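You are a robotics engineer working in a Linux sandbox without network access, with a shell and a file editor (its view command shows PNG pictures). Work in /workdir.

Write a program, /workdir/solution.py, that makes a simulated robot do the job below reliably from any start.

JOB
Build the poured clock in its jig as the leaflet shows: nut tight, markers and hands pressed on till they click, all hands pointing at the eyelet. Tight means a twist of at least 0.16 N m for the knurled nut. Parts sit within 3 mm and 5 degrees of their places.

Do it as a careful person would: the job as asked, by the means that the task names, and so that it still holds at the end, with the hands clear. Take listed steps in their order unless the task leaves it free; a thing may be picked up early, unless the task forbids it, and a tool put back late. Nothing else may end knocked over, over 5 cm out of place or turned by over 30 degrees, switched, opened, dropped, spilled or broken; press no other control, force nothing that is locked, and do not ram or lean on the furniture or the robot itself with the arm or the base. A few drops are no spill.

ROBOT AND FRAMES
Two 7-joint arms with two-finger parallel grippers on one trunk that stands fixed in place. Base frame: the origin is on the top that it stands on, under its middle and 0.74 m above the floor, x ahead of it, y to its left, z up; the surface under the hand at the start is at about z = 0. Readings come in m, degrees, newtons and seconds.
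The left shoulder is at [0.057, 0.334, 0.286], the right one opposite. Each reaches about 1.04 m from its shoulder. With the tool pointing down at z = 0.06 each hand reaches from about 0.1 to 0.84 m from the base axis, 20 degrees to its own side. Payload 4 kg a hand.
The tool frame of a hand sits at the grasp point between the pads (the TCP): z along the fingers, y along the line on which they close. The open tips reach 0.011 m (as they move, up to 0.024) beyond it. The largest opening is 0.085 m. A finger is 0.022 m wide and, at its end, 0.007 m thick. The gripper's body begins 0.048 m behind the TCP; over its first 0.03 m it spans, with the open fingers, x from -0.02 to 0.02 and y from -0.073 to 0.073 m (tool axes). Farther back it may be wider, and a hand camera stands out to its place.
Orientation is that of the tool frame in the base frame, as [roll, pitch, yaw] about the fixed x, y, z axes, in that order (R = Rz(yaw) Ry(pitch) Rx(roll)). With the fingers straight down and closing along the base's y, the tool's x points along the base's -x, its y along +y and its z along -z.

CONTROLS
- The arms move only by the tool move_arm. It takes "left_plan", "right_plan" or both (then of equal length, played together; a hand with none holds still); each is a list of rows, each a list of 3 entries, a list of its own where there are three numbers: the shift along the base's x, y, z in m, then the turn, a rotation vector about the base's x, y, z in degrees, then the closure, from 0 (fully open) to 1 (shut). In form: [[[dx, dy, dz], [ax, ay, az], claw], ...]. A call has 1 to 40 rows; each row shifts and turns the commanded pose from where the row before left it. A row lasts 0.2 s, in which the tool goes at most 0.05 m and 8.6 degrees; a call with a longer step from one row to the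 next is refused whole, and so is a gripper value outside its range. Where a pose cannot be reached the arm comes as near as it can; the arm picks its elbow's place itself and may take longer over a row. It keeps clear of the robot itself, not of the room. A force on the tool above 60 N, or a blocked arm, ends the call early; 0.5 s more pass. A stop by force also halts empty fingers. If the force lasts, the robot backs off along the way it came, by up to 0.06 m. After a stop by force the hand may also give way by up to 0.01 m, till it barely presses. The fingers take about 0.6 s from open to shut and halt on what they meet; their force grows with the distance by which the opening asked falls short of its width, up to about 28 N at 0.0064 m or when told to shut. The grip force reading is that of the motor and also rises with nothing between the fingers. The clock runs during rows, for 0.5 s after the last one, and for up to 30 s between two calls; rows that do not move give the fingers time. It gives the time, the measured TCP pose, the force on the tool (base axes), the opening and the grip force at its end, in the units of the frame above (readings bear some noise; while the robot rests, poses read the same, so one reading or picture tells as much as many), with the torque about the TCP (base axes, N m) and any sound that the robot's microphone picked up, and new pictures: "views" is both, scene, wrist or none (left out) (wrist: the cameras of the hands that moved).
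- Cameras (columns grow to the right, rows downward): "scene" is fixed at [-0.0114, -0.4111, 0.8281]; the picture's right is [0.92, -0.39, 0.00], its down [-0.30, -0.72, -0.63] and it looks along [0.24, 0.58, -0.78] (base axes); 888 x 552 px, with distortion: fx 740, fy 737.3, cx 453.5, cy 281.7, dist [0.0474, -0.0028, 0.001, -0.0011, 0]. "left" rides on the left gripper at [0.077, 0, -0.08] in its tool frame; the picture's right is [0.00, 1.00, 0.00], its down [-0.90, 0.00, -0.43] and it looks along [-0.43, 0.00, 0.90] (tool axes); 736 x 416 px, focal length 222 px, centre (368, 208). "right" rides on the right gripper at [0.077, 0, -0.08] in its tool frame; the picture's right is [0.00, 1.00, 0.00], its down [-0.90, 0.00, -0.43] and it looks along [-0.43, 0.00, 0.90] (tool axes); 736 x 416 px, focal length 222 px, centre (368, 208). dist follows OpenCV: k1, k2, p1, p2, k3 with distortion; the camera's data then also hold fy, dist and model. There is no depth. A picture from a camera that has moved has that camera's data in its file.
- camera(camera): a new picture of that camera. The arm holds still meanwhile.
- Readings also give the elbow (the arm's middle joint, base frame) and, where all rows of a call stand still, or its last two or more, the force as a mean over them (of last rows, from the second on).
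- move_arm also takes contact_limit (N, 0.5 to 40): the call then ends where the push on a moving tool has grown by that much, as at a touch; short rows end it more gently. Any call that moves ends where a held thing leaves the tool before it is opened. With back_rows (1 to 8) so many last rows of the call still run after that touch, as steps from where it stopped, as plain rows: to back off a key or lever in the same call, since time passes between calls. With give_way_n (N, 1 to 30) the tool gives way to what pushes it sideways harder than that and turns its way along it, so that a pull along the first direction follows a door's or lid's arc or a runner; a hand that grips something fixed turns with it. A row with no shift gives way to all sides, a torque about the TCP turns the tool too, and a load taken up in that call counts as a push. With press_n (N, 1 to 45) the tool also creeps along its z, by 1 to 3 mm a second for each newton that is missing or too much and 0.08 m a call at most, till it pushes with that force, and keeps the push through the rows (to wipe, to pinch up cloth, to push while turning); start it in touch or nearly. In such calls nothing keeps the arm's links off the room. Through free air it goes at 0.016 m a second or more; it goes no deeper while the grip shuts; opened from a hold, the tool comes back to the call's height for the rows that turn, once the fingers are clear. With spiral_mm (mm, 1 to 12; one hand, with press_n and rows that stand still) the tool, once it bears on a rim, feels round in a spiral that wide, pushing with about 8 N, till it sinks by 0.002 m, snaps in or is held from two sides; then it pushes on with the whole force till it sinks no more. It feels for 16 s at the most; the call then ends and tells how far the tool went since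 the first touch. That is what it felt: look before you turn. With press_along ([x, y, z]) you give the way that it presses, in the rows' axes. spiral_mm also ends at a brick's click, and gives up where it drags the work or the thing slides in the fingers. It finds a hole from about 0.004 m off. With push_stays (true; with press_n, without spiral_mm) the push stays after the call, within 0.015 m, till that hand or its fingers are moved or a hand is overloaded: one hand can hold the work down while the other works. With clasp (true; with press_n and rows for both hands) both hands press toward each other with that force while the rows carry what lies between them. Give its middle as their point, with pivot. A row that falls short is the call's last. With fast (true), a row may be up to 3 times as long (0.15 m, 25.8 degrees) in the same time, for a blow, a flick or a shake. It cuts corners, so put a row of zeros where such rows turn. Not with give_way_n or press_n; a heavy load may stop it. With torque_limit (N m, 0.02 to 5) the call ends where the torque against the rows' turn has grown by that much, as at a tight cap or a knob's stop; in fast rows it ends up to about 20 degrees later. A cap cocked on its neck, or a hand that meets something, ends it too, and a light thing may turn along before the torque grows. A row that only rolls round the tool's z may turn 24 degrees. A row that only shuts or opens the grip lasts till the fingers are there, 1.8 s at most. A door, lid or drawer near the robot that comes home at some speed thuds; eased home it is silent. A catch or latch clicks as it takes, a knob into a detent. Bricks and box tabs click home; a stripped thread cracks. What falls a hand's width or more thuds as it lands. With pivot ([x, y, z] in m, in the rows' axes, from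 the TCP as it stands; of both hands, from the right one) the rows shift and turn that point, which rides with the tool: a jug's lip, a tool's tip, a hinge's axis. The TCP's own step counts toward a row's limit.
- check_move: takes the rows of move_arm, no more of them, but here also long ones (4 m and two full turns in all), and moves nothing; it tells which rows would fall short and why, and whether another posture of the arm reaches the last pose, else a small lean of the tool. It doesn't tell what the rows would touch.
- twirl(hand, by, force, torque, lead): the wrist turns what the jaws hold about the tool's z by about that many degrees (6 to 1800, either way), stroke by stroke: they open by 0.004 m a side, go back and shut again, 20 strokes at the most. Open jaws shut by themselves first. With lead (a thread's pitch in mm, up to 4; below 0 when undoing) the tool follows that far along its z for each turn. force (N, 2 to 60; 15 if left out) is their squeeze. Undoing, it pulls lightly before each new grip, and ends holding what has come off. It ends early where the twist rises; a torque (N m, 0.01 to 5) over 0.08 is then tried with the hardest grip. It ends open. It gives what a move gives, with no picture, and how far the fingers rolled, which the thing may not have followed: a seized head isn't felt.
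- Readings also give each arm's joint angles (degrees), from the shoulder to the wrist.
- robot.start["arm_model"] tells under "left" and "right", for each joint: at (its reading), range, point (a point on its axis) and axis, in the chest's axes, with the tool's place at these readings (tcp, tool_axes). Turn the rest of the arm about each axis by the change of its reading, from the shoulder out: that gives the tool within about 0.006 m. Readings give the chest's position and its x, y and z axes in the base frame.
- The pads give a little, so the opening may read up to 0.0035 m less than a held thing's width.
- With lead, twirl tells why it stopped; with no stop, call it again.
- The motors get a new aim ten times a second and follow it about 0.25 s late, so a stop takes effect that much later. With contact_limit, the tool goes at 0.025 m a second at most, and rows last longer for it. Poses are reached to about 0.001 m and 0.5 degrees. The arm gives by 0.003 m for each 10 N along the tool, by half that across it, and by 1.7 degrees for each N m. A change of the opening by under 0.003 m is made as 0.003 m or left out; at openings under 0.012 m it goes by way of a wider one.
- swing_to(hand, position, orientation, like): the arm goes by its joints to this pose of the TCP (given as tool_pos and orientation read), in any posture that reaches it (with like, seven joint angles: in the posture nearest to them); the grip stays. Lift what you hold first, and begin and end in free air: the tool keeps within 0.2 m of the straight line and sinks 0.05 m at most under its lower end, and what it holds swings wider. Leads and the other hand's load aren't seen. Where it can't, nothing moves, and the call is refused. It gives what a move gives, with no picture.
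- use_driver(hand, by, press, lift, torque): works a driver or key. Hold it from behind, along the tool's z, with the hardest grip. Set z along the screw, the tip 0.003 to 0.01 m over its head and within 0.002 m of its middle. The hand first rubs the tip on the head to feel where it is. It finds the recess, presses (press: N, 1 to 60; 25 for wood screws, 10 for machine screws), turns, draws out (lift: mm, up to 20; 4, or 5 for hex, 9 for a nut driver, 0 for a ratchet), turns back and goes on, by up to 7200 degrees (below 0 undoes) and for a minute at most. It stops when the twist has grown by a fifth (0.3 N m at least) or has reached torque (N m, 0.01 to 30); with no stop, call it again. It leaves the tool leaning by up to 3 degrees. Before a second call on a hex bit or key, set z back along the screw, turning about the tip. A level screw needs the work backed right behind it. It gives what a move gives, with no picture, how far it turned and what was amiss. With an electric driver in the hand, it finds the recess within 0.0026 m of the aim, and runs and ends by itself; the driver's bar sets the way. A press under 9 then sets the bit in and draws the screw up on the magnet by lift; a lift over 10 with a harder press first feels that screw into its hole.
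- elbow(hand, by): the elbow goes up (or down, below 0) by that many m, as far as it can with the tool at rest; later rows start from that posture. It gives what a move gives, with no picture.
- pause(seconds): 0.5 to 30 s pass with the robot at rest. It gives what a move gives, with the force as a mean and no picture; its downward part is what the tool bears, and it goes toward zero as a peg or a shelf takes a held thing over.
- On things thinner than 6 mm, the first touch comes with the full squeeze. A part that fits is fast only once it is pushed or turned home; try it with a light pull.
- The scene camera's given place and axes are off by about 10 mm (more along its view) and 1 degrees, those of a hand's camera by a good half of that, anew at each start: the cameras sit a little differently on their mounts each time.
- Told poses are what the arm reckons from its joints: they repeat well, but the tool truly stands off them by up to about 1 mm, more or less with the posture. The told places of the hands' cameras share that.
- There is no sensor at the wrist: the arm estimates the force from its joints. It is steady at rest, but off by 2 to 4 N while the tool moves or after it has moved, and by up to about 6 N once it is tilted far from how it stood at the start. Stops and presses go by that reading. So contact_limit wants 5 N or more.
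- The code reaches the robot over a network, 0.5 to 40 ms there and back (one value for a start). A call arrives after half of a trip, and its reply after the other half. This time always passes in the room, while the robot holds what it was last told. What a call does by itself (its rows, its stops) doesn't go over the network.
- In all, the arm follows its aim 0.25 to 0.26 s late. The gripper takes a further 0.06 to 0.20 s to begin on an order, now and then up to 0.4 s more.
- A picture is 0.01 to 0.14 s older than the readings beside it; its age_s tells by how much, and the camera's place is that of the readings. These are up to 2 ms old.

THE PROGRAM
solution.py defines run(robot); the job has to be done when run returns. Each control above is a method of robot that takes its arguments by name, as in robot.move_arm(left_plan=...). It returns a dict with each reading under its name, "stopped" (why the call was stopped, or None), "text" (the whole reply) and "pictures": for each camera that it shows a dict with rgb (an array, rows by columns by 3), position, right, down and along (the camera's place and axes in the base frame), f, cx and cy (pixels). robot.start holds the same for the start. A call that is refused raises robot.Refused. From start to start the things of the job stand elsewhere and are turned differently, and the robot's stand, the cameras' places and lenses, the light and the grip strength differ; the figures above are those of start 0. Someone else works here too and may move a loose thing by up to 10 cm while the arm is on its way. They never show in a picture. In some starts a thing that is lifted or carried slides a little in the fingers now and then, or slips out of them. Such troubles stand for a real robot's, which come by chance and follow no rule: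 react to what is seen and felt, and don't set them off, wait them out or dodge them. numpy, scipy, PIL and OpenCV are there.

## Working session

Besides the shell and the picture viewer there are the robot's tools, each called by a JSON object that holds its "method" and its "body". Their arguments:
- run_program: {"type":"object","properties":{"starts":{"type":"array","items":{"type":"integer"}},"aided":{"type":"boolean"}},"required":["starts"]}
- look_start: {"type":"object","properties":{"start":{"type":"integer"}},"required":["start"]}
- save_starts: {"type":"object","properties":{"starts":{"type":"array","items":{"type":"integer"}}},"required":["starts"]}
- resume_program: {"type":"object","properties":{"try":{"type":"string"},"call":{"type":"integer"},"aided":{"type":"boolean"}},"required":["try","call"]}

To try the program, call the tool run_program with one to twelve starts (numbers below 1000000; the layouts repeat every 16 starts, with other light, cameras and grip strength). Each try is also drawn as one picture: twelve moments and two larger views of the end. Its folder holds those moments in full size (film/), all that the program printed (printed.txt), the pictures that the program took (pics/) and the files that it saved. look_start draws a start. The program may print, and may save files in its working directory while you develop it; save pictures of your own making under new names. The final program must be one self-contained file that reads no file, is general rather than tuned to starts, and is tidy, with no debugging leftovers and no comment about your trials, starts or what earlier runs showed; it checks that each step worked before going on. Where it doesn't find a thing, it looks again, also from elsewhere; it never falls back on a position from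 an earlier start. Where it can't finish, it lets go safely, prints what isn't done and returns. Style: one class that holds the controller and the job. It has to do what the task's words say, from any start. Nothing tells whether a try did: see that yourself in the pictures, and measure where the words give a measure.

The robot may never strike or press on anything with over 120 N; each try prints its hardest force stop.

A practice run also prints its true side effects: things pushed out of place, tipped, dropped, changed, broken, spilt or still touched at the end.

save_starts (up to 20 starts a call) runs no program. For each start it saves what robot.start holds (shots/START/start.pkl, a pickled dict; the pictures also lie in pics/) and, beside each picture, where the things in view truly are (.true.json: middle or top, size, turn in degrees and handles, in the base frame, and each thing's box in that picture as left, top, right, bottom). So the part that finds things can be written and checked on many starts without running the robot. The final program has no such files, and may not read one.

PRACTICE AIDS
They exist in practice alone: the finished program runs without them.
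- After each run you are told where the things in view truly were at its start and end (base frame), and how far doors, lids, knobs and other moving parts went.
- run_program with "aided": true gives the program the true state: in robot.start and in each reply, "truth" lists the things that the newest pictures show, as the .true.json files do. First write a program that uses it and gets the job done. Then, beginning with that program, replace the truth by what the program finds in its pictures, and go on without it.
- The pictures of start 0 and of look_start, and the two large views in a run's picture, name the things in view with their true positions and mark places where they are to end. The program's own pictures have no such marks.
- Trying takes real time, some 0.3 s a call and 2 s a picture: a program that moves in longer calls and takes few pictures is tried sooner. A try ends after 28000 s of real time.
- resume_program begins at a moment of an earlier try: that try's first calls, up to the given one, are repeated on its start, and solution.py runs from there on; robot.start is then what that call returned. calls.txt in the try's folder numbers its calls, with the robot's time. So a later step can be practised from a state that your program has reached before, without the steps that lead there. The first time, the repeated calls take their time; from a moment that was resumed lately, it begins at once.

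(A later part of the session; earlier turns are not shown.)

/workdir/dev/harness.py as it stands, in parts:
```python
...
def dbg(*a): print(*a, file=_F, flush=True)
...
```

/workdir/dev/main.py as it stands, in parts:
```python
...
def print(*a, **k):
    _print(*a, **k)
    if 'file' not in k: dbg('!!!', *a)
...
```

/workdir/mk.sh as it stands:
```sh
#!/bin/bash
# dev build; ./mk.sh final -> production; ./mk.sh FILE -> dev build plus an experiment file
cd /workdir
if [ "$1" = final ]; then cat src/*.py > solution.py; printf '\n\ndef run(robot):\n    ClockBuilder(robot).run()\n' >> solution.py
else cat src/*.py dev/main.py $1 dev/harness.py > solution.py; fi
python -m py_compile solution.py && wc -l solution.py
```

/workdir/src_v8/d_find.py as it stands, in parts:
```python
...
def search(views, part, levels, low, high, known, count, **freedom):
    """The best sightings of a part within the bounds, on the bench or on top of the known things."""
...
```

{"method": "run_program", "body": {"starts": [1010,1011,1013,1014,1015,1016,1018,1019], "aided": true}}

```text
start 1010: the program ran to its end; ended at 652 s after 455 calls; force stops 0; side effects: none; picture: runs/054_start1010/film.png
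truly, at the start (base frame, m): clock movement middle [0.474, 0.228, 0.027], turned 110.0 degrees; poured clock face middle [0.278, 0.18, 0.048], turned -108.0 degrees; rubber washer middle [0.447, -0.118, 0.018], turned -67.0 degrees; steel washer middle [0.468, -0.166, 0.017], turned -67.0 degrees; large hour marker middle [0.176, -0.075, 0.008], turned 35.0 degrees; small hour marker middle [0.309, -0.101, 0.008], turned -50.0 degrees; small hour marker middle [0.317, -0.182, 0.016], turned -12.0 degrees; large hour marker middle [0.12, -0.209, 0.008], turned -168.0 degrees; small hour marker middle [0.373, -0.104, 0.008], turned -59.0 degrees; small hour marker middle [0.161, -0.119, 0.008], turned 95.0 degrees; large hour marker middle [0.28, -0.219, 0.016], turned -90.0 degrees; small hour marker middle [0.374, -0.198, 0.008], turned 5.0 degrees; small hour marker middle [0.28, -0.143, 0.016], turned -90.0 degrees; large hour marker middle [0.362, -0.152, 0.008], turned -85.0 degrees; small hour marker middle [0.242, -0.219, 0.016], turned -90.0 degrees; small hour marker middle [0.28, -0.257, 0.016], turned -90.0 degrees
truly, at the end (base frame, m): poured clock face middle [0.315, 0.001, 0.05], turned -91.0 degrees; steel washer middle [0.316, 0.0, 0.054], turned -75.0 degrees; large hour marker middle [0.176, -0.075, 0.008], turned 35.0 degrees; small hour marker middle [0.309, -0.101, 0.008], turned -50.0 degrees; small hour marker middle [0.317, -0.182, 0.016], turned -12.0 degrees; large hour marker middle [0.12, -0.209, 0.008], turned -168.0 degrees; small hour marker middle [0.373, -0.104, 0.008], turned -59.0 degrees; small hour marker middle [0.161, -0.119, 0.008], turned 95.0 degrees; large hour marker middle [0.28, -0.219, 0.016], turned -90.0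 degrees; small hour marker middle [0.374, -0.198, 0.008], turned 5.0 degrees; small hour marker middle [0.28, -0.143, 0.016], turned -90.0 degrees; large hour marker middle [0.362, -0.152, 0.008], turned -85.0 degrees; small hour marker middle [0.242, -0.219, 0.016], turned -90.0 degrees; small hour marker middle [0.28, -0.257, 0.016], turned -90.0 degrees; knurled nut middle [0.315, 0.0, 0.058], turned -89.0 degrees; hour hand middle [0.336, 0.0, 0.068], turned -91.0 degrees
The clock is built.

start 1011: the program ran to its end; ended at 499 s after 338 calls; force stops 0; side effects: none; picture: runs/054_start1011/film.png
truly, at the start (base frame, m): clock movement middle [0.445, 0.237, 0.027], turned -35.0 degrees; poured clock face middle [0.232, 0.176, 0.048], turned -63.0 degrees; rubber washer middle [0.468, -0.167, 0.018], turned -88.0 degrees; steel washer middle [0.469, -0.219, 0.017], turned -88.0 degrees; small hour marker middle [0.28, -0.231, 0.016], turned -90.0 degrees; small hour marker middle [0.473, -0.098, 0.008], turned 170.0 degrees; large hour marker middle [0.133, -0.296, 0.008], turned 93.0 degrees; small hour marker middle [0.375, -0.195, 0.008], turned -123.0 degrees; large hour marker middle [0.28, -0.269, 0.016], turned -90.0 degrees; small hour marker middle [0.277, -0.365, 0.006], turned 180.0 degrees; large hour marker middle [0.318, -0.231, 0.016], turned -90.0 degrees; small hour marker middle [0.242, -0.269, 0.016], turned -90.0 degrees; small hour marker middle [0.367, -0.277, 0.008], turned 87.0 degrees; knurled nut middle [0.471, -0.271, 0.02], turned -88.0 degrees; hour hand middle [0.451, 0.04, 0.017], turned -91.0 degrees; minute hand middle [0.459, -0.006, 0.017], turned -91.0 degrees
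truly, at the end (base frame, m): clock movement middle [0.315, -0.05, 0.055], turned -90.0 degrees; poured clock face middle [0.315, -0.05, 0.05], turned -90.0 degrees; steel washer middle [0.315, -0.05, 0.054], turned -88.0 degrees; large hour marker middle [0.161, -0.116, 0.008], turned 178.0 degrees; small hour marker middle [0.28, -0.231, 0.016], turned -90.0 degrees; small hour marker middle [0.473, -0.098, 0.008], turned 170.0 degrees; large hour marker middle [0.133, -0.296, 0.008], turned 93.0 degrees; small hour marker middle [0.375, -0.195, 0.008], turned -123.0 degrees; small hour marker middle [0.162, -0.156, 0.008], turned -151.0 degrees; large hour marker middle [0.28, -0.269, 0.016], turned -90.0 degrees; small hour marker middle [0.277, -0.365, 0.006], turned 180.0 degrees; small hour marker middle [0.124, -0.132, 0.008], turned -101.0 degrees; large hour marker middle [0.318, -0.231, 0.016], turned -90.0 degrees; small hour marker middle [0.242, -0.269, 0.016], turned -90.0 degrees; small hour marker middle [0.367, -0.277, 0.008], turned 87.0 degrees; knurled nut middle [0.315, -0.05, 0.058], turned -115.0 degrees
The clock is built.

start 1013: the program ran to its end; ended at 585 s after 378 calls; force stops 0; side effects: none; picture: runs/054_start1013/film.png
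truly, at the start (base frame, m): clock movement middle [0.44, 0.138, 0.027], turned -103.0 degrees; poured clock face middle [0.197, 0.152, 0.048], turned -65.0 degrees; rubber washer middle [0.415, -0.185, 0.018], turned -75.0 degrees; steel washer middle [0.428, -0.235, 0.017], turned -75.0 degrees; large hour marker middle [0.242, -0.193, 0.016], turned -90.0 degrees; small hour marker middle [0.322, -0.143, 0.008], turned 12.0 degrees; small hour marker middle [0.318, -0.269, 0.016], turned -90.0 degrees; large hour marker middle [0.242, -0.307, 0.016], turned -90.0 degrees; small hour marker middle [0.275, -0.156, 0.008], turned 78.0 degrees; small hour marker middle [0.184, -0.037, 0.008], turned -37.0 degrees; large hour marker middle [0.355, -0.163, 0.008], turned 116.0 degrees; small hour marker middle [0.384, -0.299, 0.006], turned -93.0 degrees; large hour marker middle [0.318, -0.231, 0.016], turned -90.0 degrees; small hour marker middle [0.242, -0.269, 0.016], turned -90.0 degrees; small hour marker middle [0.28, -0.307, 0.016], turned -90.0 degrees; knurled nut middle [0.441, -0.286, 0.02], turned -75.0 degrees
truly, at the end (base frame, m): clock movement middle [0.315, -0.05, 0.055], turned -90.0 degrees; poured clock face middle [0.315, -0.051, 0.05], turned -89.0 degrees; steel washer middle [0.315, -0.051, 0.054], turned -75.0 degrees; large hour marker middle [0.242, -0.193, 0.016], turned -90.0 degrees; small hour marker middle [0.322, -0.143, 0.008], turned 12.0 degrees; small hour marker middle [0.318, -0.269, 0.016], turned -90.0 degrees; large hour marker middle [0.242, -0.307, 0.016], turned -90.0 degrees; small hour marker middle [0.275, -0.156, 0.008], turned 78.0 degrees; small hour marker middle [0.184, -0.037, 0.008], turned -37.0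 degrees; large hour marker middle [0.355, -0.163, 0.008], turned 116.0 degrees; small hour marker middle [0.384, -0.299, 0.006], turned -93.0 degrees; small hour marker middle [0.127, -0.064, 0.008], turned -27.0 degrees; large hour marker middle [0.318, -0.231, 0.016], turned -90.0 degrees; small hour marker middle [0.242, -0.269, 0.016], turned -90.0 degrees; small hour marker middle [0.28, -0.307, 0.016], turned -90.0 degrees; knurled nut middle [0.315, -0.05, 0.058], turned -98.0 degrees
Trying again: the movement left the fingers.
The clock is built.

start 1014: the program ran to its end; ended at 511 s after 336 calls; force stops 0; side effects: none; picture: runs/054_start1014/film.png
truly, at the start (base frame, m): clock movement middle [0.486, 0.124, 0.027], turned 28.0 degrees; poured clock face middle [0.241, 0.031, 0.048], turned -54.0 degrees; rubber washer middle [0.39, -0.347, 0.018], turned -57.0 degrees; steel washer middle [0.418, -0.39, 0.017], turned -57.0 degrees; large hour marker middle [0.158, -0.258, 0.008], turned 138.0 degrees; small hour marker middle [0.195, -0.365, 0.008], turned -88.0 degrees; small hour marker middle [0.318, -0.419, 0.016], turned -90.0 degrees; large hour marker middle [0.149, -0.487, 0.008], turned 38.0 degrees; small hour marker middle [0.242, -0.293, 0.008], turned 129.0 degrees; small hour marker middle [0.132, -0.425, 0.008], turned 172.0 degrees; large hour marker middle [0.139, -0.337, 0.008], turned -48.0 degrees; small hour marker middle [0.318, -0.457, 0.016], turned -90.0 degrees; small hour marker middle [0.198, -0.277, 0.008], turned 117.0 degrees; large hour marker middle [0.318, -0.381, 0.016], turned -90.0 degrees; small hour marker middle [0.242, -0.419, 0.016], turned -90.0 degrees; small hour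 marker middle [0.28, -0.457, 0.016], turned -90.0 degrees
truly, at the end (base frame, m): clock movement middle [0.314, -0.201, 0.055], turned 0.0 degrees; poured clock face middle [0.315, -0.2, 0.05], turned -90.0 degrees; steel washer middle [0.315, -0.201, 0.054], turned -28.0 degrees; large hour marker middle [0.158, -0.258, 0.008], turned 138.0 degrees; small hour marker middle [0.195, -0.365, 0.008], turned -88.0 degrees; small hour marker middle [0.318, -0.419, 0.016], turned -90.0 degrees; large hour marker middle [0.149, -0.487, 0.008], turned 38.0 degrees; small hour marker middle [0.242, -0.293, 0.008], turned 129.0 degrees; small hour marker middle [0.132, -0.425, 0.008], turned 172.0 degrees; large hour marker middle [0.139, -0.337, 0.008], turned -48.0 degrees; small hour marker middle [0.318, -0.457, 0.016], turned -90.0 degrees; small hour marker middle [0.198, -0.277, 0.008], turned 117.0 degrees; large hour marker middle [0.318, -0.381, 0.016], turned -90.0 degrees; small hour marker middle [0.242, -0.419, 0.016], turned -90.0 degrees; small hour marker middle [0.28, -0.457, 0.016], turned -90.0 degrees; knurled nut middle [0.314, -0.201, 0.058], turned -54.0 degrees
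The clock is built.

start 1015: the program ran to its end; ended at 546 s after 365 calls; force stops 0; side effects: none; picture: runs/054_start1015/film.png
truly, at the start (base frame, m): clock movement middle [0.506, 0.306, 0.027], turned -66.0 degrees; poured clock face middle [0.245, 0.224, 0.048], turned -86.0 degrees; rubber washer middle [0.454, -0.163, 0.018], turned -88.0 degrees; steel washer middle [0.456, -0.215, 0.017], turned -88.0 degrees; large hour marker middle [0.211, -0.131, 0.008], turned -90.0 degrees; small hour marker middle [0.164, -0.074, 0.008], turned -75.0 degrees; small hour marker middle [0.318, -0.219, 0.016], turned -90.0 degrees; large hour marker middle [0.242, -0.257, 0.016], turned -90.0 degrees; small hour marker middle [0.379, -0.093, 0.008], turned -173.0 degrees; small hour marker middle [0.242, -0.181, 0.016], turned -90.0 degrees; large hour marker middle [0.28, -0.219, 0.016], turned -90.0 degrees; small hour marker middle [0.318, -0.257, 0.016], turned -90.0 degrees; small hour marker middle [0.306, -0.095, 0.008], turned 7.0 degrees; large hour marker middle [0.35, -0.161, 0.008], turned 87.0 degrees; small hour marker middle [0.242, -0.219, 0.016], turned -90.0 degrees; knurled nut middle [0.458, -0.267, 0.02], turned -88.0 degrees
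truly, at the end (base frame, m): clock movement middle [0.315, 0.001, 0.055], turned -90.0 degrees; poured clock face middle [0.315, 0.001, 0.05], turned -91.0 degrees; steel washer middle [0.315, 0.001, 0.054], turned -88.0 degrees; large hour marker middle [0.211, -0.131, 0.008], turned -90.0 degrees; small hour marker middle [0.164, -0.074, 0.008], turned -75.0 degrees; small hour marker middle [0.318, -0.219, 0.016], turned -90.0 degrees; large hour marker middle [0.242, -0.257, 0.016], turned -90.0 degrees; small hour marker middle [0.379, -0.093, 0.008], turned -173.0 degrees; small hour marker middle [0.242, -0.181, 0.016], turned -90.0 degrees; large hour marker middle [0.28, -0.219, 0.016], turned -90.0 degrees; small hour marker middle [0.318, -0.257, 0.016], turned -90.0 degrees; small hour marker middle [0.306, -0.095, 0.008], turned 7.0 degrees; large hour marker middle [0.35, -0.161, 0.008], turned 87.0 degrees; small hour marker middle [0.242, -0.219, 0.016], turned -90.0 degrees; small hour marker middle [0.104, -0.174, 0.008], turned -56.0 degrees; knurled nut middle [0.315, 0.001, 0.058], turned -108.0 degrees
The clock is built.

start 1016: the program ran to its end; ended at 1708 s after 1119 calls; force stops 0; side effects: none; picture: runs/054_start1016/film.png
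truly, at the start (base frame, m): clock movement middle [0.489, 0.139, 0.027], turned 41.0 degrees; poured clock face middle [0.301, 0.261, 0.048], turned -119.0 degrees; rubber washer middle [0.443, -0.119, 0.018], turned -70.0 degrees; steel washer middle [0.461, -0.168, 0.017], turned -70.0 degrees; small hour marker middle [0.323, -0.203, 0.016], turned -87.0 degrees; large hour marker middle [0.156, -0.332, 0.008], turned 148.0 degrees; small hour marker middle [0.32, -0.127, 0.016], turned -87.0 degrees; small hour marker middle [0.282, -0.166, 0.016], turned -93.0 degrees; small hour marker middle [0.375, -0.265, 0.008], turned -64.0 degrees; small hour marker middle [0.17, -0.074, 0.008], turned 70.0 degrees; large hour marker middle [0.368, -0.162, 0.008], turned 146.0 degrees; small hour marker middle [0.243, -0.305, 0.007], turned 156.0 degrees; knurled nut middle [0.479, -0.217, 0.02], turned -70.0 degrees; hour hand middle [0.451, 0.054, 0.017], turned -85.0 degrees; minute hand middle [0.463, 0.009, 0.017], turned -85.0 degrees; second hand middle [0.472, -0.036, 0.018], turned -85.0 degrees
truly, at the end (base frame, m): clock movement middle [0.315, 0.001, 0.055], turned 0.0 degrees; poured clock face middle [0.314, 0.0, 0.05], turned -90.0 degrees; steel washer middle [0.315, 0.001, 0.054], turned -100.0 degrees; large hour marker middle [0.074, -0.09, 0.008], turned 80.0 degrees; small hour marker middle [0.12, -0.071, 0.008], turned -82.0 degrees; small hour marker middle [0.323, -0.203, 0.016], turned -87.0 degrees; large hour marker middle [0.156, -0.332, 0.008], turned 148.0 degrees; small hour marker middle [0.32, -0.127, 0.016], turned -87.0 degrees; small hour marker middle [0.282, -0.166, 0.016], turned -93.0 degrees; large hour marker middle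 [0.106, -0.169, 0.008], turned 142.0 degrees; small hour marker middle [0.375, -0.265, 0.008], turned -64.0 degrees; small hour marker middle [0.17, -0.074, 0.008], turned 70.0 degrees; large hour marker middle [0.368, -0.162, 0.008], turned 146.0 degrees; small hour marker middle [0.243, -0.305, 0.007], turned 156.0 degrees; knurled nut middle [0.315, 0.001, 0.058], turned -109.0 degrees; hour hand middle [0.336, 0.001, 0.068], turned -89.0 degrees
Trying again: the nut does not get tight.
Trying again: the nut does not get tight.
Trying again: the nut does not get tight.
The clock is built.

start 1018: the program ran to its end; ended at 1026 s after 704 calls; force stops 0; side effects: none; picture: runs/054_start1018/film.png
truly, at the start (base frame, m): clock movement middle [0.427, 0.268, 0.027], turned -77.0 degrees; poured clock face middle [0.265, 0.149, 0.048], turned -81.0 degrees; rubber washer middle [0.468, -0.209, 0.018], turned -85.0 degrees; steel washer middle [0.472, -0.261, 0.017], turned -85.0 degrees; large hour marker middle [0.189, -0.035, 0.008], turned 173.0 degrees; small hour marker middle [0.12, -0.066, 0.008], turned -121.0 degrees; small hour marker middle [0.407, -0.186, 0.008], turned 26.0 degrees; large hour marker middle [0.084, -0.208, 0.008], turned -130.0 degrees; small hour marker middle [0.439, -0.147, 0.008], turned -94.0 degrees; small hour marker middle [0.242, -0.231, 0.016], turned -90.0 degrees; large hour marker middle [0.143, -0.161, 0.008], turned -8.0 degrees; small hour marker middle [0.411, -0.303, 0.008], turned -106.0 degrees; small hour marker middle [0.316, -0.144, 0.008], turned 64.0 degrees; large hour marker middle [0.318, -0.231, 0.016], turned -90.0 degrees; small hour marker middle [0.078, -0.247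, 0.008], turned 130.0 degrees; small hour marker middle [0.282, -0.368, 0.006], turned 0.0 degrees
truly, at the end (base frame, m): clock movement middle [0.314, -0.05, 0.055], turned -90.0 degrees; poured clock face middle [0.315, -0.051, 0.05], turned -89.0 degrees; steel washer middle [0.315, -0.051, 0.054], turned -78.0 degrees; large hour marker middle [0.189, -0.035, 0.008], turned 173.0 degrees; small hour marker middle [0.12, -0.066, 0.008], turned -121.0 degrees; small hour marker middle [0.407, -0.186, 0.008], turned 26.0 degrees; large hour marker middle [0.084, -0.208, 0.008], turned -130.0 degrees; small hour marker middle [0.439, -0.147, 0.008], turned -94.0 degrees; small hour marker middle [0.242, -0.231, 0.016], turned -90.0 degrees; large hour marker middle [0.143, -0.161, 0.008], turned -8.0 degrees; small hour marker middle [0.411, -0.303, 0.008], turned -106.0 degrees; small hour marker middle [0.316, -0.144, 0.008], turned 64.0 degrees; large hour marker middle [0.318, -0.231, 0.016], turned -90.0 degrees; small hour marker middle [0.078, -0.247, 0.008], turned 130.0 degrees; small hour marker middle [0.282, -0.368, 0.006], turned 0.0 degrees; knurled nut middle [0.314, -0.05, 0.058], turned -116.0 degrees
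Trying again: the nut does not get tight.
The clock is built.

start 1019: the program ran to its end; ended at 577 s after 379 calls; force stops 0; side effects: none; picture: runs/054_start1019/film.png
truly, at the start (base frame, m): clock movement middle [0.442, 0.11, 0.027], turned -14.0 degrees; poured clock face middle [0.219, 0.139, 0.048], turned -67.0 degrees; rubber washer middle [0.412, -0.183, 0.018], turned -78.0 degrees; steel washer middle [0.423, -0.234, 0.017], turned -78.0 degrees; large hour marker middle [0.106, -0.035, 0.008], turned 104.0 degrees; small hour marker middle [0.178, -0.147, 0.008], turned -83.0 degrees; small hour marker middle [0.318, -0.269, 0.016], turned -90.0 degrees; large hour marker middle [0.137, -0.177, 0.008], turned 65.0 degrees; small hour marker middle [0.354, -0.163, 0.008], turned -128.0 degrees; small hour marker middle [0.26, -0.144, 0.008], turned 40.0 degrees; large hour marker middle [0.127, -0.256, 0.008], turned -7.0 degrees; small hour marker middle [0.318, -0.307, 0.016], turned -90.0 degrees; small hour marker middle [0.175, -0.113, 0.008], turned 144.0 degrees; large hour marker middle [0.318, -0.231, 0.016], turned -90.0 degrees; small hour marker middle [0.175, -0.243, 0.006], turned -115.0 degrees; small hour marker middle [0.28, -0.307, 0.016], turned -90.0 degrees
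truly, at the end (base frame, m): clock movement middle [0.315, -0.05, 0.055], turned 89.0 degrees; poured clock face middle [0.316, -0.049, 0.05], turned -91.0 degrees; steel washer middle [0.315, -0.049, 0.054], turned -81.0 degrees; large hour marker middle [0.106, -0.035, 0.008], turned 104.0 degrees; small hour marker middle [0.178, -0.147, 0.008], turned -83.0 degrees; small hour marker middle [0.318, -0.269, 0.016], turned -90.0 degrees; large hour marker middle [0.137, -0.177, 0.008], turned 65.0 degrees; small hour marker middle [0.354, -0.163, 0.008], turned -128.0 degrees; small hour marker middle [0.26, -0.144, 0.008], turned 40.0 degrees; large hour marker middle [0.127, -0.256, 0.008], turned -7.0 degrees; small hour marker middle [0.318, -0.307, 0.016], turned -90.0 degrees; small hour marker middle [0.175, -0.113, 0.008], turned 144.0 degrees; large hour marker middle [0.318, -0.231, 0.016], turned -90.0 degrees; small hour marker middle [0.175, -0.243, 0.006], turned -115.0 degrees; small hour marker middle [0.28, -0.307, 0.016], turned -90.0 degrees; knurled nut middle [0.315, -0.05, 0.058], turned -94.0 degrees
The clock is built.
```

```bash
cd /workdir; ./mk.sh final; for s in 1010 1011 1013 1014 1015 1019; do echo "== $s $(grep -c '\* twist' runs/054_start$s/dbg.txt) $(grep -h 'picked nut' runs/054_start$s/dbg.txt | tail -1)"; grep -h "\* twist\|top nut" runs/054_start$s/dbg.txt | cut -c10- | tail -n +14 | head -24; done; grep -h DIRECTION runs/054*/dbg.txt | cut -c14-170
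```

```text
1673 solution.py
== 1010 34   * picked nut mount w22.4 force 26.0
      head 60 w 22.8 22.8  z 0.07 xy 0.28 shift 0.10 spring -0.1
 STOP head -167 w 22.8 22.8  z 0.03 xy 0.13 shift 0.92 spring 0.1
      head 64 w 22.4 22.4  z 0.00 xy 0.13 shift 0.14 spring 0.2
      head 57 w 22.8 22.8  z 0.00 xy 0.19 shift 0.28 spring -0.0
      head 48 w 22.8 23.2  z 0.05 xy 0.34 shift 0.20 spring -0.1
      head 40 w 23.2 22.8  z 0.25 xy 0.29 shift 0.14 spring 0.2
 STOP head -154 w 23.2 23.2  z 0.05 xy 0.04 shift 1.32 spring 0.0
 STOP head -182 w 23.2 23.2  z 0.19 xy 0.05 shift 0.10 spring 0.7
 STOP head -180 w 22.8 23.2  z 0.18 xy 0.09 shift 1.06 spring 0.0
 STOP head -213 w 23.2 23.2  z 0.12 xy 0.07 shift 0.00 spring 0.5
 STOP head -174 w 22.8 22.8  z 0.20 xy 0.17 shift 0.00 spring 0.5
 STOP head -180 w 22.8 23.2  z 0.06 xy 0.18 shift 0.10 spring 0.0
 STOP head -181 w 22.8 23.2  z 0.15 xy 0.04 shift 0.00 spring 0.5
 STOP head -181 w 22.8 23.2  z 0.18 xy 0.02 shift 0.00 spring 0.1
 STOP head -183 w 22.8 23.2  z 0.18 xy 0.08 shift 0.10 spring 0.5
 STOP head -183 w 22.8 23.2  z 0.13 xy 0.10 shift 0.00 spring 0.5
 STOP head -181 w 22.8 23.2  z 0.13 xy 0.09 shift 0.00 spring 0.6
 STOP head -185 w 23.2 23.2  z 0.16 xy 0.04 shift 0.10 spring 0.5
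 STOP head -182 w 22.8 23.2  z 0.17 xy 0.09 shift 0.10 spring 0.7
      head 50 w 23.2 23.2  z 0.13 xy 0.32 shift 1.34 spring 0.0
 STOP head -211 w 22.8 23.2  z 0.21 xy 0.03 shift 0.00 spring 0.5
ut -0.1
== 1011 16   * picked nut mount w22.4 force 35.4
 STOP head -200 w 22.8 22.8  z 0.25 xy 0.16 shift 0.30 spring 0.5
 STOP head -59 w 23.2 23.2  z 0.21 xy 0.01 shift 0.00 spring 0.5
 STOP head -82 w 22.4 22.8  z 0.33 xy 0.04 shift 0.00 spring 0.8
ut -1.3
== 1013 18   * picked nut mount w22.5 force 36.8
 STOP head -62 w 23.2 23.2  z 0.02 xy 0.06 shift 0.20 spring 0.0
      head -220 w 23.2 23.2  z 0.00 xy 0.14 shift 1.42 spring -0.0
 STOP head -91 w 22.7 22.7  z 0.23 xy 0.02 shift 0.00 spring 0.5
 STOP head -73 w 23.2 23.2  z 0.18 xy 0.02 shift 0.00 spring 0.5
 STOP head -66 w 22.5 22.7  z 0.32 xy 0.02 shift 0.00 spring 0.6
ut -0.0
== 1014 15   * picked nut mount w22.8 force 41.9
 STOP head -232 w 22.4 22.8  z 0.25 xy 0.06 shift 0.10 spring 1.0
 STOP head -90 w 23.2 23.2  z 0.22 xy 0.03 shift 0.00 spring 0.5
ut -0.2
== 1015 19   * picked nut mount w22.5 force 25.7
      head -192 w 22.7 22.7  z 0.04 xy 0.06 shift 0.42 spring 0.0
      head -200 w 22.7 22.7  z 0.02 xy 0.25 shift 0.36 spring 0.0
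      head -207 w 23.2 23.2  z 0.04 xy 0.01 shift 0.45 spring 0.5
 STOP head -81 w 22.7 23.2  z 0.11 xy 0.10 shift 0.00 spring 0.5
 STOP head -80 w 22.7 23.2  z 0.22 xy 0.05 shift 0.00 spring 0.5
 STOP head -62 w 23.2 23.2  z 0.23 xy 0.04 shift 0.22 spring 0.3
ut -0.2
== 1019 22   * picked nut mount w22.6 force 27.3
 STOP head -220 w 22.9 23.3  z 0.27 xy 0.13 shift 0.00 spring 0.5
 STOP head -75 w 22.9 23.3  z 0.19 xy 0.40 shift 0.10 spring 0.5
 STOP head -63 w 22.9 22.9  z 0.24 xy 0.02 shift 0.00 spring 0.6
 STOP head -73 w 22.9 23.3  z 0.36 xy 0.34 shift 0.91 spring 0.5
 STOP head -54 w 23.3 23.3  z 0.12 xy 0.04 shift 0.00 spring 0.0
 STOP head -76 w 22.9 23.3  z 0.20 xy 0.10 shift 0.10 spring 0.6
 STOP head -62 w 23.3 22.9  z 0.04 xy 0.20 shift 0.00 spring 0.2
 STOP head -78 w 23.3 23.3  z 0.23 xy 0.21 shift 0.10 spring 0.0
 STOP head -58 w 22.9 22.6  z 0.20 xy 0.01 shift 0.00 spring 0.5
ut 0.5
 hour hand seen 0.4 q0.79 face -1.6 clock 0.1 TRUE [] face [(-92.0, [0.315, 0.001, 0.05])]
 minute hand seen -1.6 q0.78 face -1.5 clock 0.1 TRUE [] face [(-92.0, [0.315, 0.001, 0.05])]
 second hand seen -0.5 q0.80 face -1.0 clock 0.1 TRUE [] face [(-91.0, [0.315, 0.001, 0.05])]
 hour hand seen -1.0 q0.81 face -0.4 clock -0.3 TRUE [] face [(-90.0, [0.315, -0.05, 0.05])]
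 minute hand seen -1.4 q0.84 face -0.3 clock -0.3 TRUE [] face [(-90.0, [0.315, -0.05, 0.05])]
 second hand seen -0.9 q0.77 face -0.3 clock -0.3 TRUE [] face [(-90.0, [0.315, -0.05, 0.05])]
 hour hand seen 0.4 q0.73 face 0.4 clock 0.3 TRUE [] face [(-90.0, [0.315, -0.051, 0.05])]
 minute hand seen 0.5 q0.79 face 1.0 clock 0.3 TRUE [] face [(-89.0, [0.315, -0.051, 0.05])]
 second hand seen -0.6 q0.83 face 1.4 clock 0.3 TRUE [] face [(-89.0, [0.315, -0.051, 0.05])]
 hour hand seen -2.1 q0.74 face -0.1 clock -0.2 TRUE [] face [(-90.0, [0.315, -0.2, 0.05])]
 minute hand seen -1.7 q0.79 face 0.3 clock -0.2 TRUE [] face [(-90.0, [0.315, -0.2, 0.05])]
 second hand seen -2.5 q0.80 face 0.2 clock -0.2 TRUE [] face [(-90.0, [0.315, -0.2, 0.05])]
 hour hand seen -0.6 q0.77 face -0.6 clock 0.2 TRUE [] face [(-91.0, [0.315, 0.0, 0.05])]
 minute hand seen -0.8 q0.75 face -0.6 clock 0.2 TRUE [] face [(-91.0, [0.315, 0.0, 0.05])]
 second hand seen -0.4 q0.76 face -0.9 clock 0.2 TRUE [] face [(-91.0, [0.315, 0.001, 0.05])]
 hour hand seen 0.8 q0.77 face -0.1 clock -0.1 TRUE [(-89.0, [0.336, 0.001, 0.068])] face [(-90.0, [0.315, 0.0, 0.05])]
 minute hand seen -0.2 q0.73 face -0.2 clock -0.1 TRUE [(-90.0, [0.344, 0.0, 0.074])] face [(-90.0, [0.315, 0.0, 0.05])]
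 second hand seen -1.3 q0.82 face 0.3 clock -0.1 TRUE [] face [(-90.0, [0.314, 0.0, 0.05])]
 hour hand seen -0.4 q0.76 face 0.8 clock 0.1 TRUE [] face [(-89.0, [0.316, -0.051, 0.05])]
 minute hand seen 0.9 q0.72 face 0.8 clock 0.1 TRUE [] face [(-89.0, [0.315, -0.05, 0.05])]
 second hand seen -0.5 q0.76 face 1.0 clock 0.1 TRUE [] face [(-89.0, [0.315, -0.051, 0.05])]
 hour hand seen -0.8 q0.72 face -0.3 clock -0.0 TRUE [] face [(-90.0, [0.315, -0.05, 0.05])]
 minute hand seen -0.2 q0.72 face -0.4 clock -0.0 TRUE [] face [(-90.0, [0.315, -0.049, 0.05])]
 second hand seen 0.5 q0.77 face -0.7 clock -0.0 TRUE [] face [(-91.0, [0.316, -0.049, 0.05])]
```

```bash
cd /workdir && for s in 1016 1018; do echo "== $s $(grep -c '\* twist' runs/054_start$s/dbg.txt) $(grep -h 'picked nut' runs/054_start$s/dbg.txt | tail -1)"; grep -h "\* twist\|top nut" runs/054_start$s/dbg.txt | cut -c10- | tail -n +13 | head -30; done
```

```text
== 1016 141   * picked nut mount w22.4 force 20.3
      head -208 w 22.4 22.4  z 0.07 xy 0.23 shift 0.10 spring -0.1
      head -216 w 22.4 22.4  z -0.11 xy 0.17 shift 0.20 spring -0.1
      head -195 w 22.4 22.4  z 0.00 xy 0.14 shift 0.10 spring 0.0
      head -202 w 22.8 22.8  z 0.02 xy 0.37 shift 0.00 spring -0.1
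 STOP head -123 w 22.4 22.4  z 0.05 xy 0.33 shift 0.71 spring 0.0
 STOP head -121 w 23.2 23.2  z 0.12 xy 0.04 shift 0.00 spring 0.0
      head -189 w 23.2 23.2  z 0.04 xy 0.29 shift 0.00 spring 0.5
 STOP head -59 w 22.8 23.2  z 0.11 xy 0.15 shift 0.00 spring 0.5
      head -217 w 23.2 23.2  z 0.10 xy 0.13 shift 0.94 spring 0.1
 STOP head -64 w 23.2 23.2  z 0.10 xy 0.04 shift 0.00 spring 0.0
 STOP head -64 w 23.2 23.2  z 0.10 xy 0.01 shift 0.00 spring 0.0
      head -192 w 23.2 23.2  z 0.07 xy 0.32 shift 0.76 spring 0.0
 STOP head -62 w 22.8 23.2  z 0.11 xy 0.06 shift 0.00 spring 0.5
      head -190 w 23.2 23.2  z 0.08 xy 0.01 shift 0.10 spring 0.0
 STOP head -63 w 22.8 23.2  z 0.16 xy 0.01 shift 0.00 spring 0.0
 STOP head -153 w 22.8 23.2  z 0.14 xy 0.09 shift 0.10 spring 0.1
      head -191 w 23.2 23.2  z 0.11 xy 0.12 shift 1.04 spring 0.0
 STOP head -95 w 23.2 23.2  z 0.12 xy 0.03 shift 0.00 spring 0.0
 STOP head -122 w 22.8 23.2  z 0.20 xy 0.04 shift 0.10 spring 0.3
 STOP head -66 w 23.2 23.2  z 0.13 xy 0.13 shift 0.00 spring 0.5
 STOP head -65 w 22.8 23.2  z 0.13 xy 0.02 shift 0.10 spring 0.0
      head -192 w 23.2 23.2  z 0.23 xy 0.39 shift 0.40 spring 0.0
 STOP head -64 w 22.8 23.2  z 0.16 xy 0.05 shift 0.32 spring 0.0
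      head -203 w 23.2 22.4  z 0.02 xy 0.26 shift 1.22 spring 0.2
      head -211 w 22.4 22.8  z 0.16 xy 0.12 shift 0.78 spring 0.6
 STOP head -66 w 22.8 23.2  z 0.15 xy 0.02 shift 0.00 spring 0.0
 STOP head -68 w 22.8 23.2  z 0.18 xy 0.18 shift 0.00 spring 0.3
      head -195 w 23.2 23.2  z -0.03 xy 0.12 shift 0.10 spring 0.0
 STOP head -67 w 22.8 23.2  z 0.14 xy 0.22 shift 0.00 spring 0.5
      head -195 w 23.2 23.2  z 0.10 xy 0.39 shift 1.08 spring 0.3
== 1018 75   * picked nut mount w22.3 force 23.4
      head -206 w 22.3 22.3  z 0.01 xy 0.26 shift 0.22 spring 0.3
      head -214 w 22.3 22.9  z 0.03 xy 0.34 shift 0.20 spring 0.1
 STOP head -97 w 23.2 23.2  z 0.01 xy 0.19 shift 1.14 spring 0.0
      head -195 w 23.2 23.2  z 0.01 xy 0.14 shift 0.36 spring 0.0
 STOP head -156 w 22.9 22.9  z 0.25 xy 0.04 shift 0.00 spring 0.5
 STOP head -71 w 22.9 23.2  z 0.18 xy 0.26 shift 1.02 spring 0.1
 STOP head -106 w 23.2 23.2  z 0.14 xy 0.04 shift 0.10 spring 0.3
      head -204 w 23.2 23.2  z 0.10 xy 0.00 shift 0.10 spring 0.0
 STOP head -77 w 22.9 23.2  z 0.16 xy 0.13 shift 0.00 spring 0.0
      head -205 w 23.2 23.2  z -0.01 xy 0.03 shift 0.00 spring 0.0
 STOP head -74 w 22.9 23.2  z 0.22 xy 0.15 shift 0.10 spring 0.0
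 STOP head -76 w 22.9 23.2  z 0.15 xy 0.09 shift 1.14 spring 0.5
 STOP head -137 w 22.9 23.2  z 0.16 xy 0.01 shift 0.00 spring 0.0
      head -205 w 23.2 23.2  z 0.13 xy 0.21 shift 1.10 spring 0.5
 STOP head -81 w 23.2 23.2  z 0.14 xy 0.04 shift 0.00 spring 0.1
 STOP head -79 w 22.9 23.2  z 0.17 xy 0.06 shift 0.10 spring 0.4
 STOP head -78 w 22.9 23.2  z 0.16 xy 0.04 shift 0.82 spring 0.0
 STOP head -78 w 22.9 23.2  z 0.18 xy 0.02 shift 0.10 spring 0.5
 STOP head -79 w 22.9 23.2  z 0.16 xy 0.00 shift 0.00 spring 0.0
 STOP head -80 w 22.9 23.2  z 0.16 xy 0.01 shift 0.00 spring 0.5
 STOP head -87 w 23.2 23.2  z 0.10 xy 0.01 shift 0.10 spring 0.5
 STOP head -202 w 22.9 23.2  z 0.17 xy 0.02 shift 0.00 spring 0.5
      head -210 w 23.2 23.2  z 0.01 xy 0.07 shift 1.08 spring 0.1
 STOP head -80 w 22.9 23.2  z 0.15 xy 0.04 shift 0.10 spring 0.0
      head -208 w 23.2 23.2  z 0.18 xy 0.28 shift 1.00 spring 0.1
 STOP head -113 w 22.9 23.2  z 0.16 xy 0.01 shift 0.00 spring 0.0
      head -211 w 23.2 23.2  z 0.10 xy 0.18 shift 1.00 spring 0.4
      head -207 w 23.2 23.2  z 0.11 xy 0.18 shift 1.22 spring 0.0
 STOP head -81 w 22.9 23.2  z 0.17 xy 0.01 shift 0.00 spring 0.5
 STOP head -83 w 22.9 23.2  z 0.24 xy 0.09 shift 0.10 spring 0.3
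```

```bash
cd /workdir; cat > dev/t_nut.py <<'EOF'
import re,glob,numpy as np
D={}
for f in sorted(glob.glob('/workdir/runs/054_*/dbg.txt')):
    R=[]
    for l in open(f):
        m=re.search(r'twist (STOP|    ) head (\S+) w (\S+) (\S+)  z (\S+) xy (\S+) shift (\S+) spring (\S+)',l)
        if m: R.append([m[1]=='STOP']+[float(x) for x in m.groups()[1:]])
    D[f[-12:-8]]=np.array(R)
if __name__=='__main__':
    free=np.vstack([r[:13] for r in D.values()]); 
    def st(n,A): print(n,len(A),'stop %.2f'%A[:,0].mean(),'z>=.1 %.2f'%(A[:,4]>=.095).mean(),'z>=.16 %.2f'%(A[:,4]>=.155).mean(),'z>=.185 %.2f'%(A[:,4]>=.185).mean(),'spring>=.25 %.2f'%(A[:,7]>=.25).mean(),'w>=23.1 %.2f'%(A[:,3]>=23.1).mean(),'stop&z.1 %.2f'%((A[:,4]>=.095)*A[:,0]).mean(),'stop&z.16 %.2f'%((A[:,4]>=.155)*A[:,0]).mean(), 'zmean %.3f sd %.3f'%(A[:,4].mean(),A[:,4].std()))
    st('free',free)
    for k,r in D.items():
        st(k+' free ',r[:13])
        if len(r)>25: st(k+' tight',r[19:])
    print(np.sort(free[:,4])[-15:], free[free[:,0]==1][:,4])
    for k in ('1016','1018','1010'):
        r=D[k][19:]; v=r[(r[:,5]<.06)&(r[:,6]<.15)]; print(k,np.sort(v[:,4])[-25:])
EOF
python dev/t_nut.py
```

```text
free 104 stop 0.09 z>=.1 0.12 z>=.16 0.03 z>=.185 0.01 spring>=.25 0.08 w>=23.1 0.31 stop&z.1 0.03 stop&z.16 0.01 zmean 0.027 sd 0.057
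1010 free  13 stop 0.23 z>=.1 0.08 z>=.16 0.08 z>=.185 0.00 spring>=.25 0.00 w>=23.1 0.08 stop&z.1 0.08 stop&z.16 0.08 zmean 0.030 sd 0.052
1010 tight 15 stop 0.93 z>=.1 0.87 z>=.16 0.53 z>=.185 0.20 spring>=.25 0.67 w>=23.1 0.93 stop&z.1 0.80 stop&z.16 0.53 zmean 0.149 sd 0.046
1011 free  13 stop 0.00 z>=.1 0.08 z>=.16 0.00 z>=.185 0.00 spring>=.25 0.00 w>=23.1 0.00 stop&z.1 0.00 stop&z.16 0.00 zmean 0.028 sd 0.044
1013 free  13 stop 0.23 z>=.1 0.15 z>=.16 0.00 z>=.185 0.00 spring>=.25 0.08 w>=23.1 1.00 stop&z.1 0.00 stop&z.16 0.00 zmean 0.016 sd 0.044
1014 free  13 stop 0.00 z>=.1 0.00 z>=.16 0.00 z>=.185 0.00 spring>=.25 0.15 w>=23.1 0.00 stop&z.1 0.00 stop&z.16 0.00 zmean -0.001 sd 0.053
1015 free  13 stop 0.15 z>=.1 0.38 z>=.16 0.15 z>=.185 0.08 spring>=.25 0.00 w>=23.1 0.00 stop&z.1 0.08 stop&z.16 0.00 zmean 0.076 sd 0.072
1016 free  13 stop 0.00 z>=.1 0.00 z>=.16 0.00 z>=.185 0.00 spring>=.25 0.00 w>=23.1 0.38 stop&z.1 0.00 stop&z.16 0.00 zmean 0.024 sd 0.047
1016 tight 122 stop 0.63 z>=.1 0.74 z>=.16 0.25 z>=.185 0.07 spring>=.25 0.43 w>=23.1 0.92 stop&z.1 0.58 stop&z.16 0.18 zmean 0.119 sd 0.058
1018 free  13 stop 0.08 z>=.1 0.15 z>=.16 0.00 z>=.185 0.00 spring>=.25 0.23 w>=23.1 0.00 stop&z.1 0.08 stop&z.16 0.00 zmean 0.027 sd 0.044
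1018 tight 56 stop 0.77 z>=.1 0.82 z>=.16 0.55 z>=.185 0.09 spring>=.25 0.43 w>=23.1 0.98 stop&z.1 0.71 stop&z.16 0.54 zmean 0.140 sd 0.049
1019 free  13 stop 0.00 z>=.1 0.08 z>=.16 0.00 z>=.185 0.00 spring>=.25 0.15 w>=23.1 1.00 stop&z.1 0.00 stop&z.16 0.00 zmean 0.016 sd 0.063
[0.08 0.09 0.09 0.1  0.11 0.11 0.11 0.11 0.11 0.12 0.14 0.15 0.16 0.16
 0.23] [0.01 0.05 0.16 0.   0.   0.01 0.11 0.   0.11]
1016 [0.13 0.14 0.14 0.14 0.14 0.14 0.14 0.14 0.14 0.15 0.15 0.15 0.15 0.15
 0.15 0.15 0.16 0.16 0.16 0.16 0.18 0.18 0.18 0.19 0.2 ]
1018 [0.15 0.15 0.16 0.16 0.16 0.16 0.16 0.16 0.16 0.16 0.16 0.16 0.16 0.16
 0.17 0.17 0.17 0.17 0.17 0.17 0.17 0.18 0.18 0.19 0.19]
1010 [0.15 0.16 0.18 0.19 0.21]
```

```bash
cd /workdir && grep -n -B3 -A3 "\* twist" runs/054_start1016/dbg.txt | sed -n '120,144p' | cut -c1-150 | sed 's/ q\[.*//' ; grep -n "twist" runs/054_start1016/dbg.txt | sed -n 15,20p
```

```text
344-#285 t456 move_ r [316.7   0.9  80.9] [-179    0  139] w32.0 F[ 1.9  0.5 -1.1]
345-#286 t457 move_ r [316.4   0.8  80.8] [-179    0  139] w22.4 F[-0.2  0.7  0.3]
346-#287 t460 move_ r [316.3   1.3  80.5] [-179    1   59] w23.2 F[-1.   1.3  0.2]
347-#288 t461 move_ r [315.6   0.8  80.5] [-179    1   52] w23.2 F[ 0.5 -0.2 -1.5]
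348-#289 t462 move_ r [315.6   0.8  80.4] [-179    1   52] w31.6 F[ 0.7 -0.2 -1.8]
349:  * twist STOP head -121 w 23.2 23.2  z 0.12 xy 0.04 shift 0.00 spring 0.0
350-#290 t463 move_ r [315.6   0.8  80.4] [-179    1   52] w31.6 F[ 0.6 -0.3 -1.7]
351-#291 t465 move_ r [315.9   0.3  80.5] [-179    0  142] w31.6 F[ 0.8 -0.2 -0.7]
352-#292 t466 move_ r [315.9   0.3  80.7] [-179    0  142] w23.2 F[ 1.  -0.4 -1.3]
353-#293 t471 move_ r [315.8   0.4  80.1] [-179    1   -9] w23.2 F[ 1.1 -0.2 -0.1]
354-#294 t472 move_ r [315.7   0.5  80.1] [-179    1  -16] w23.2 F[-0.9  0.9 -0.4]
355-#295 t473 move_ r [315.7   0.5  80.1] [-179    1  -17] w31.2 F[0.  0.8 0.4]
356:  * twist      head -189 w 23.2 23.2  z 0.04 xy 0.29 shift 0.00 spring 0.5
357-#296 t474 move_ r [316.    0.5  81.1] [-179    1  -17] w31.2 F[ 0.5  0.9 -1.1]
358-#297 t477 move_ r [316.4   0.7  81.2] [-179    1  134] w31.2 F[0.4 0.5 1.6]
359-#298 t478 move_ r [316.3   0.7  81.2] [-179    1  134] w23.2 F[0.3 0.4 1.4]
360-#299 t479 move_ r [315.6   0.8  81.1] [-179    1  121] w22.8 F[-1.2 -0.3 -1.5]
361-#300 t480 move_ r [315.7   1.4  81.3] [-179    1  114] w23.2 F[ 1.5 -0.5 -1.4]
362-#301 t481 move_ r [315.7   1.4  81.3] [-179    1  113] w31.2 F[ 1.1 -0.7 -0.9]
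363:  * twist STOP head -59 w 22.8 23.2  z 0.11 xy 0.15 shift 0.00 spring 0.5
364-#302 t482 move_ r [315.7   1.4  81.3] [-179    1  113] w31.2 F[ 1.2 -0.7 -0.9]
365-#303 t483 move_ r [315.7   1.4  81.2] [-179    1  113] w31.2 F[ 1.3 -0.9 -1.1]
366-#304 t484 move_ r [316.2   1.   81.3] [-179    1  113] w23.2 F[-1.2  0.5 -0.9]
367-#305 t488 move_ r [315.6   0.6  80.2] [-179    0  -37] w23.2 F[ 1.4 -0.6 -1.1]
368-#306 t489 move_ r [315.7   0.6  80.1] [-179    1  -45] w23.2 F[-1.1 -2.2 -0.8]
328:  * twist      head -195 w 22.4 22.4  z 0.00 xy 0.14 shift 0.10 spring 0.0
335:  * twist      head -202 w 22.8 22.8  z 0.02 xy 0.37 shift 0.00 spring -0.1
342:  * twist STOP head -123 w 22.4 22.4  z 0.05 xy 0.33 shift 0.71 spring 0.0
349:  * twist STOP head -121 w 23.2 23.2  z 0.12 xy 0.04 shift 0.00 spring 0.0
356:  * twist      head -189 w 23.2 23.2  z 0.04 xy 0.29 shift 0.00 spring 0.5
363:  * twist STOP head -59 w 22.8 23.2  z 0.11 xy 0.15 shift 0.00 spring 0.5
```

```bash
cd /workdir && cat > solution.py <<'EOF'
import numpy as np


def run(robot):
    hand = "right"
    S = {"s": robot.start}
    op = 1 - 31.4 / 85
    def mv(angle, step, claw, **k):
        n = max(1, int(np.ceil(abs(angle) / step)))
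        S["s"] = robot.move_arm(**{hand + "_plan": [[[0, 0, 0], [0, 0, -angle / n], claw]] * n}, **k)
        return S["s"]
    def head():
        return S["s"][hand + "_orientation"][2]
    def nut():
        r = robot.camera(camera=hand)
        return [x["yaw"] for x in r["truth"] if "nut" in x["name"]]
    h0 = head()
    def stroke(tag, angle, step, **k):
        mv(0, 1, 1)
        a = head()
        s = mv(angle, step, 1, **k)
        t, p, w, stop = np.array(s[hand + "_wrist_torque"]), np.array(s[hand + "_tool_pos"]), s[hand + "_grip_width"], bool(s["stopped"])
        went = (a - head() + 30) % 360 - 30
        s = mv(0, 1, op)
        d = t - s[hand + "_wrist_torque"]
        y = nut()
        print(tag, "went %.0f head %.0f" % (went, head()), "STOP" * stop, "w%.1f z%.2f xy%.2f sh%.1f" % (w * 1000, d[2], np.hypot(*d[:2]), 1000 * np.linalg.norm(p - s[hand + "_tool_pos"])), y)
        off = (h0 - head() + 30) % 360 - 30
        back = 30 * round(off / 30)
        if back and (off > 80 or angle > 50):
            mv(-back, 24, op)
        return y[0] if y else None
    last, still = nut(), 0
    print("start", last)
    last = last[0] if last else 0
    for n in range(26):
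        y = stroke("small", 14 if n < 5 else 9, 3)
        if y is not None:
            still = still + 1 if abs(y - last) < 2 else 0
            last = y
        if still >= 3:
            break
    for n in range(3):
        stroke("std+lim", 150, 12, torque_limit=0.245)
    for n in range(3):
        stroke("std", 150, 12)
    for n in range(3):
        stroke("quick", 150, 22)
    for n in range(2):
        stroke("fast", 150, 25, fast=True)
EOF
```

```text
(no output)
```

{"method": "resume_program", "body": {"try": "054_start1016", "call": 279, "aided": true}}

```text
start 1016: the program ran to its end; ended at 612 s after 142 calls; force stops 0; side effects: none; picture: runs/055_start1016/film.png
truly, at the start (base frame, m): clock movement middle [0.489, 0.139, 0.027], turned 41.0 degrees; poured clock face middle [0.301, 0.261, 0.048], turned -119.0 degrees; rubber washer middle [0.443, -0.119, 0.018], turned -70.0 degrees; steel washer middle [0.461, -0.168, 0.017], turned -70.0 degrees; small hour marker middle [0.323, -0.203, 0.016], turned -87.0 degrees; large hour marker middle [0.156, -0.332, 0.008], turned 148.0 degrees; small hour marker middle [0.32, -0.127, 0.016], turned -87.0 degrees; small hour marker middle [0.282, -0.166, 0.016], turned -93.0 degrees; small hour marker middle [0.375, -0.265, 0.008], turned -64.0 degrees; small hour marker middle [0.17, -0.074, 0.008], turned 70.0 degrees; large hour marker middle [0.368, -0.162, 0.008], turned 146.0 degrees; small hour marker middle [0.243, -0.305, 0.007], turned 156.0 degrees; knurled nut middle [0.479, -0.217, 0.02], turned -70.0 degrees; hour hand middle [0.451, 0.054, 0.017], turned -85.0 degrees; minute hand middle [0.463, 0.009, 0.017], turned -85.0 degrees; second hand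 middle [0.472, -0.036, 0.018], turned -85.0 degrees
truly, at the end (base frame, m): clock movement middle [0.316, 0.0, 0.055], turned 0.0 degrees; poured clock face middle [0.315, -0.001, 0.05], turned -90.0 degrees; rubber washer middle [0.315, 0.0, 0.045], turned -68.0 degrees; steel washer middle [0.316, 0.0, 0.054], turned -99.0 degrees; small hour marker middle [0.12, -0.071, 0.008], turned -82.0 degrees; small hour marker middle [0.323, -0.203, 0.016], turned -87.0 degrees; large hour marker middle [0.156, -0.332, 0.008], turned 148.0 degrees; small hour marker middle [0.32, -0.127, 0.016], turned -87.0 degrees; small hour marker middle [0.282, -0.166, 0.016], turned -93.0 degrees; large hour marker middle [0.106, -0.169, 0.008], turned 142.0 degrees; small hour marker middle [0.375, -0.265, 0.008], turned -64.0 degrees; small hour marker middle [0.17, -0.074, 0.008], turned 70.0 degrees; large hour marker middle [0.368, -0.162, 0.008], turned 146.0 degrees; small hour marker middle [0.243, -0.305, 0.007], turned 156.0 degrees; knurled nut middle [0.316, 0.0, 0.058], turned -98.0 degrees; hour hand middle [0.451, 0.054, 0.017], turned -85.0 degrees
start [25.0]
small went 14 head 106  w22.8 z0.09 xy0.28 sh0.1 []
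small went 14 head 92  w22.8 z0.13 xy0.26 sh0.1 []
small went 14 head 78  w22.4 z0.12 xy0.40 sh0.0 [-13.0]
small went 14 head 64  w22.4 z0.01 xy0.32 sh0.1 [-26.0, -85.0]
small went 14 head 50  w22.4 z0.07 xy0.28 sh0.2 [-39.0, -85.0]
small went 9 head 41  w22.8 z0.12 xy0.26 sh0.3 [-48.0]
small went 9 head 32  w22.8 z0.09 xy0.17 sh0.3 []
small went 9 head 113  w22.8 z0.11 xy0.19 sh0.2 []
small went 9 head 104  w23.2 z0.19 xy0.11 sh0.2 []
small went 9 head 95  w23.2 z0.15 xy0.19 sh0.1 []
small went 9 head 86  w23.2 z0.07 xy0.30 sh0.2 [-75.0]
small went 9 head 77  w22.8 z0.08 xy0.24 sh0.2 [-75.0]
small went 9 head 68  w22.8 z0.18 xy0.23 sh0.2 [-79.0, -85.0]
small went 9 head 59  w23.2 z0.15 xy0.25 sh0.1 [-82.0, -85.0]
small went 9 head 50  w23.2 z0.10 xy0.19 sh0.2 [-82.0, -85.0]
small went 9 head 40  w22.8 z0.01 xy0.10 sh0.0 [-82.0]
small went 9 head 32  w22.8 z0.15 xy0.23 sh0.2 []
small went 9 head 113  w23.2 z0.17 xy0.28 sh0.2 []
small went 9 head 104  w23.2 z0.09 xy0.24 sh0.2 []
small went 9 head 95  w22.8 z0.21 xy0.28 sh0.1 []
small went 9 head 86  w23.2 z0.15 xy0.14 sh0.3 [-83.0]
std+lim went 150 head -65  w23.2 z0.23 xy0.33 sh0.0 [-84.0]
std+lim went 22 head 93 STOP w22.8 z-0.03 xy0.02 sh0.1 []
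std+lim went 150 head -27  w22.8 z0.13 xy0.12 sh2.0 [-85.0]
std went 150 head -27  w22.8 z0.15 xy0.13 sh2.0 [-85.0]
std went 150 head -27  w22.8 z0.22 xy0.18 sh1.9 [-85.0]
std went 150 head -27  w22.8 z0.13 xy0.13 sh1.1 [-86.0]
quick went 150 head -27  w23.2 z-0.02 xy0.04 sh1.3 [-97.0]
quick went 150 head -27  w23.2 z0.12 xy0.08 sh1.5 [-98.0]
quick went 150 head -27  w23.2 z0.02 xy0.18 sh1.9 [-98.0]
fast went 150 head -27  w23.2 z0.05 xy0.22 sh2.1 [-98.0]
fast went 150 head -27  w23.2 z0.04 xy0.20 sh1.6 [-98.0]
```

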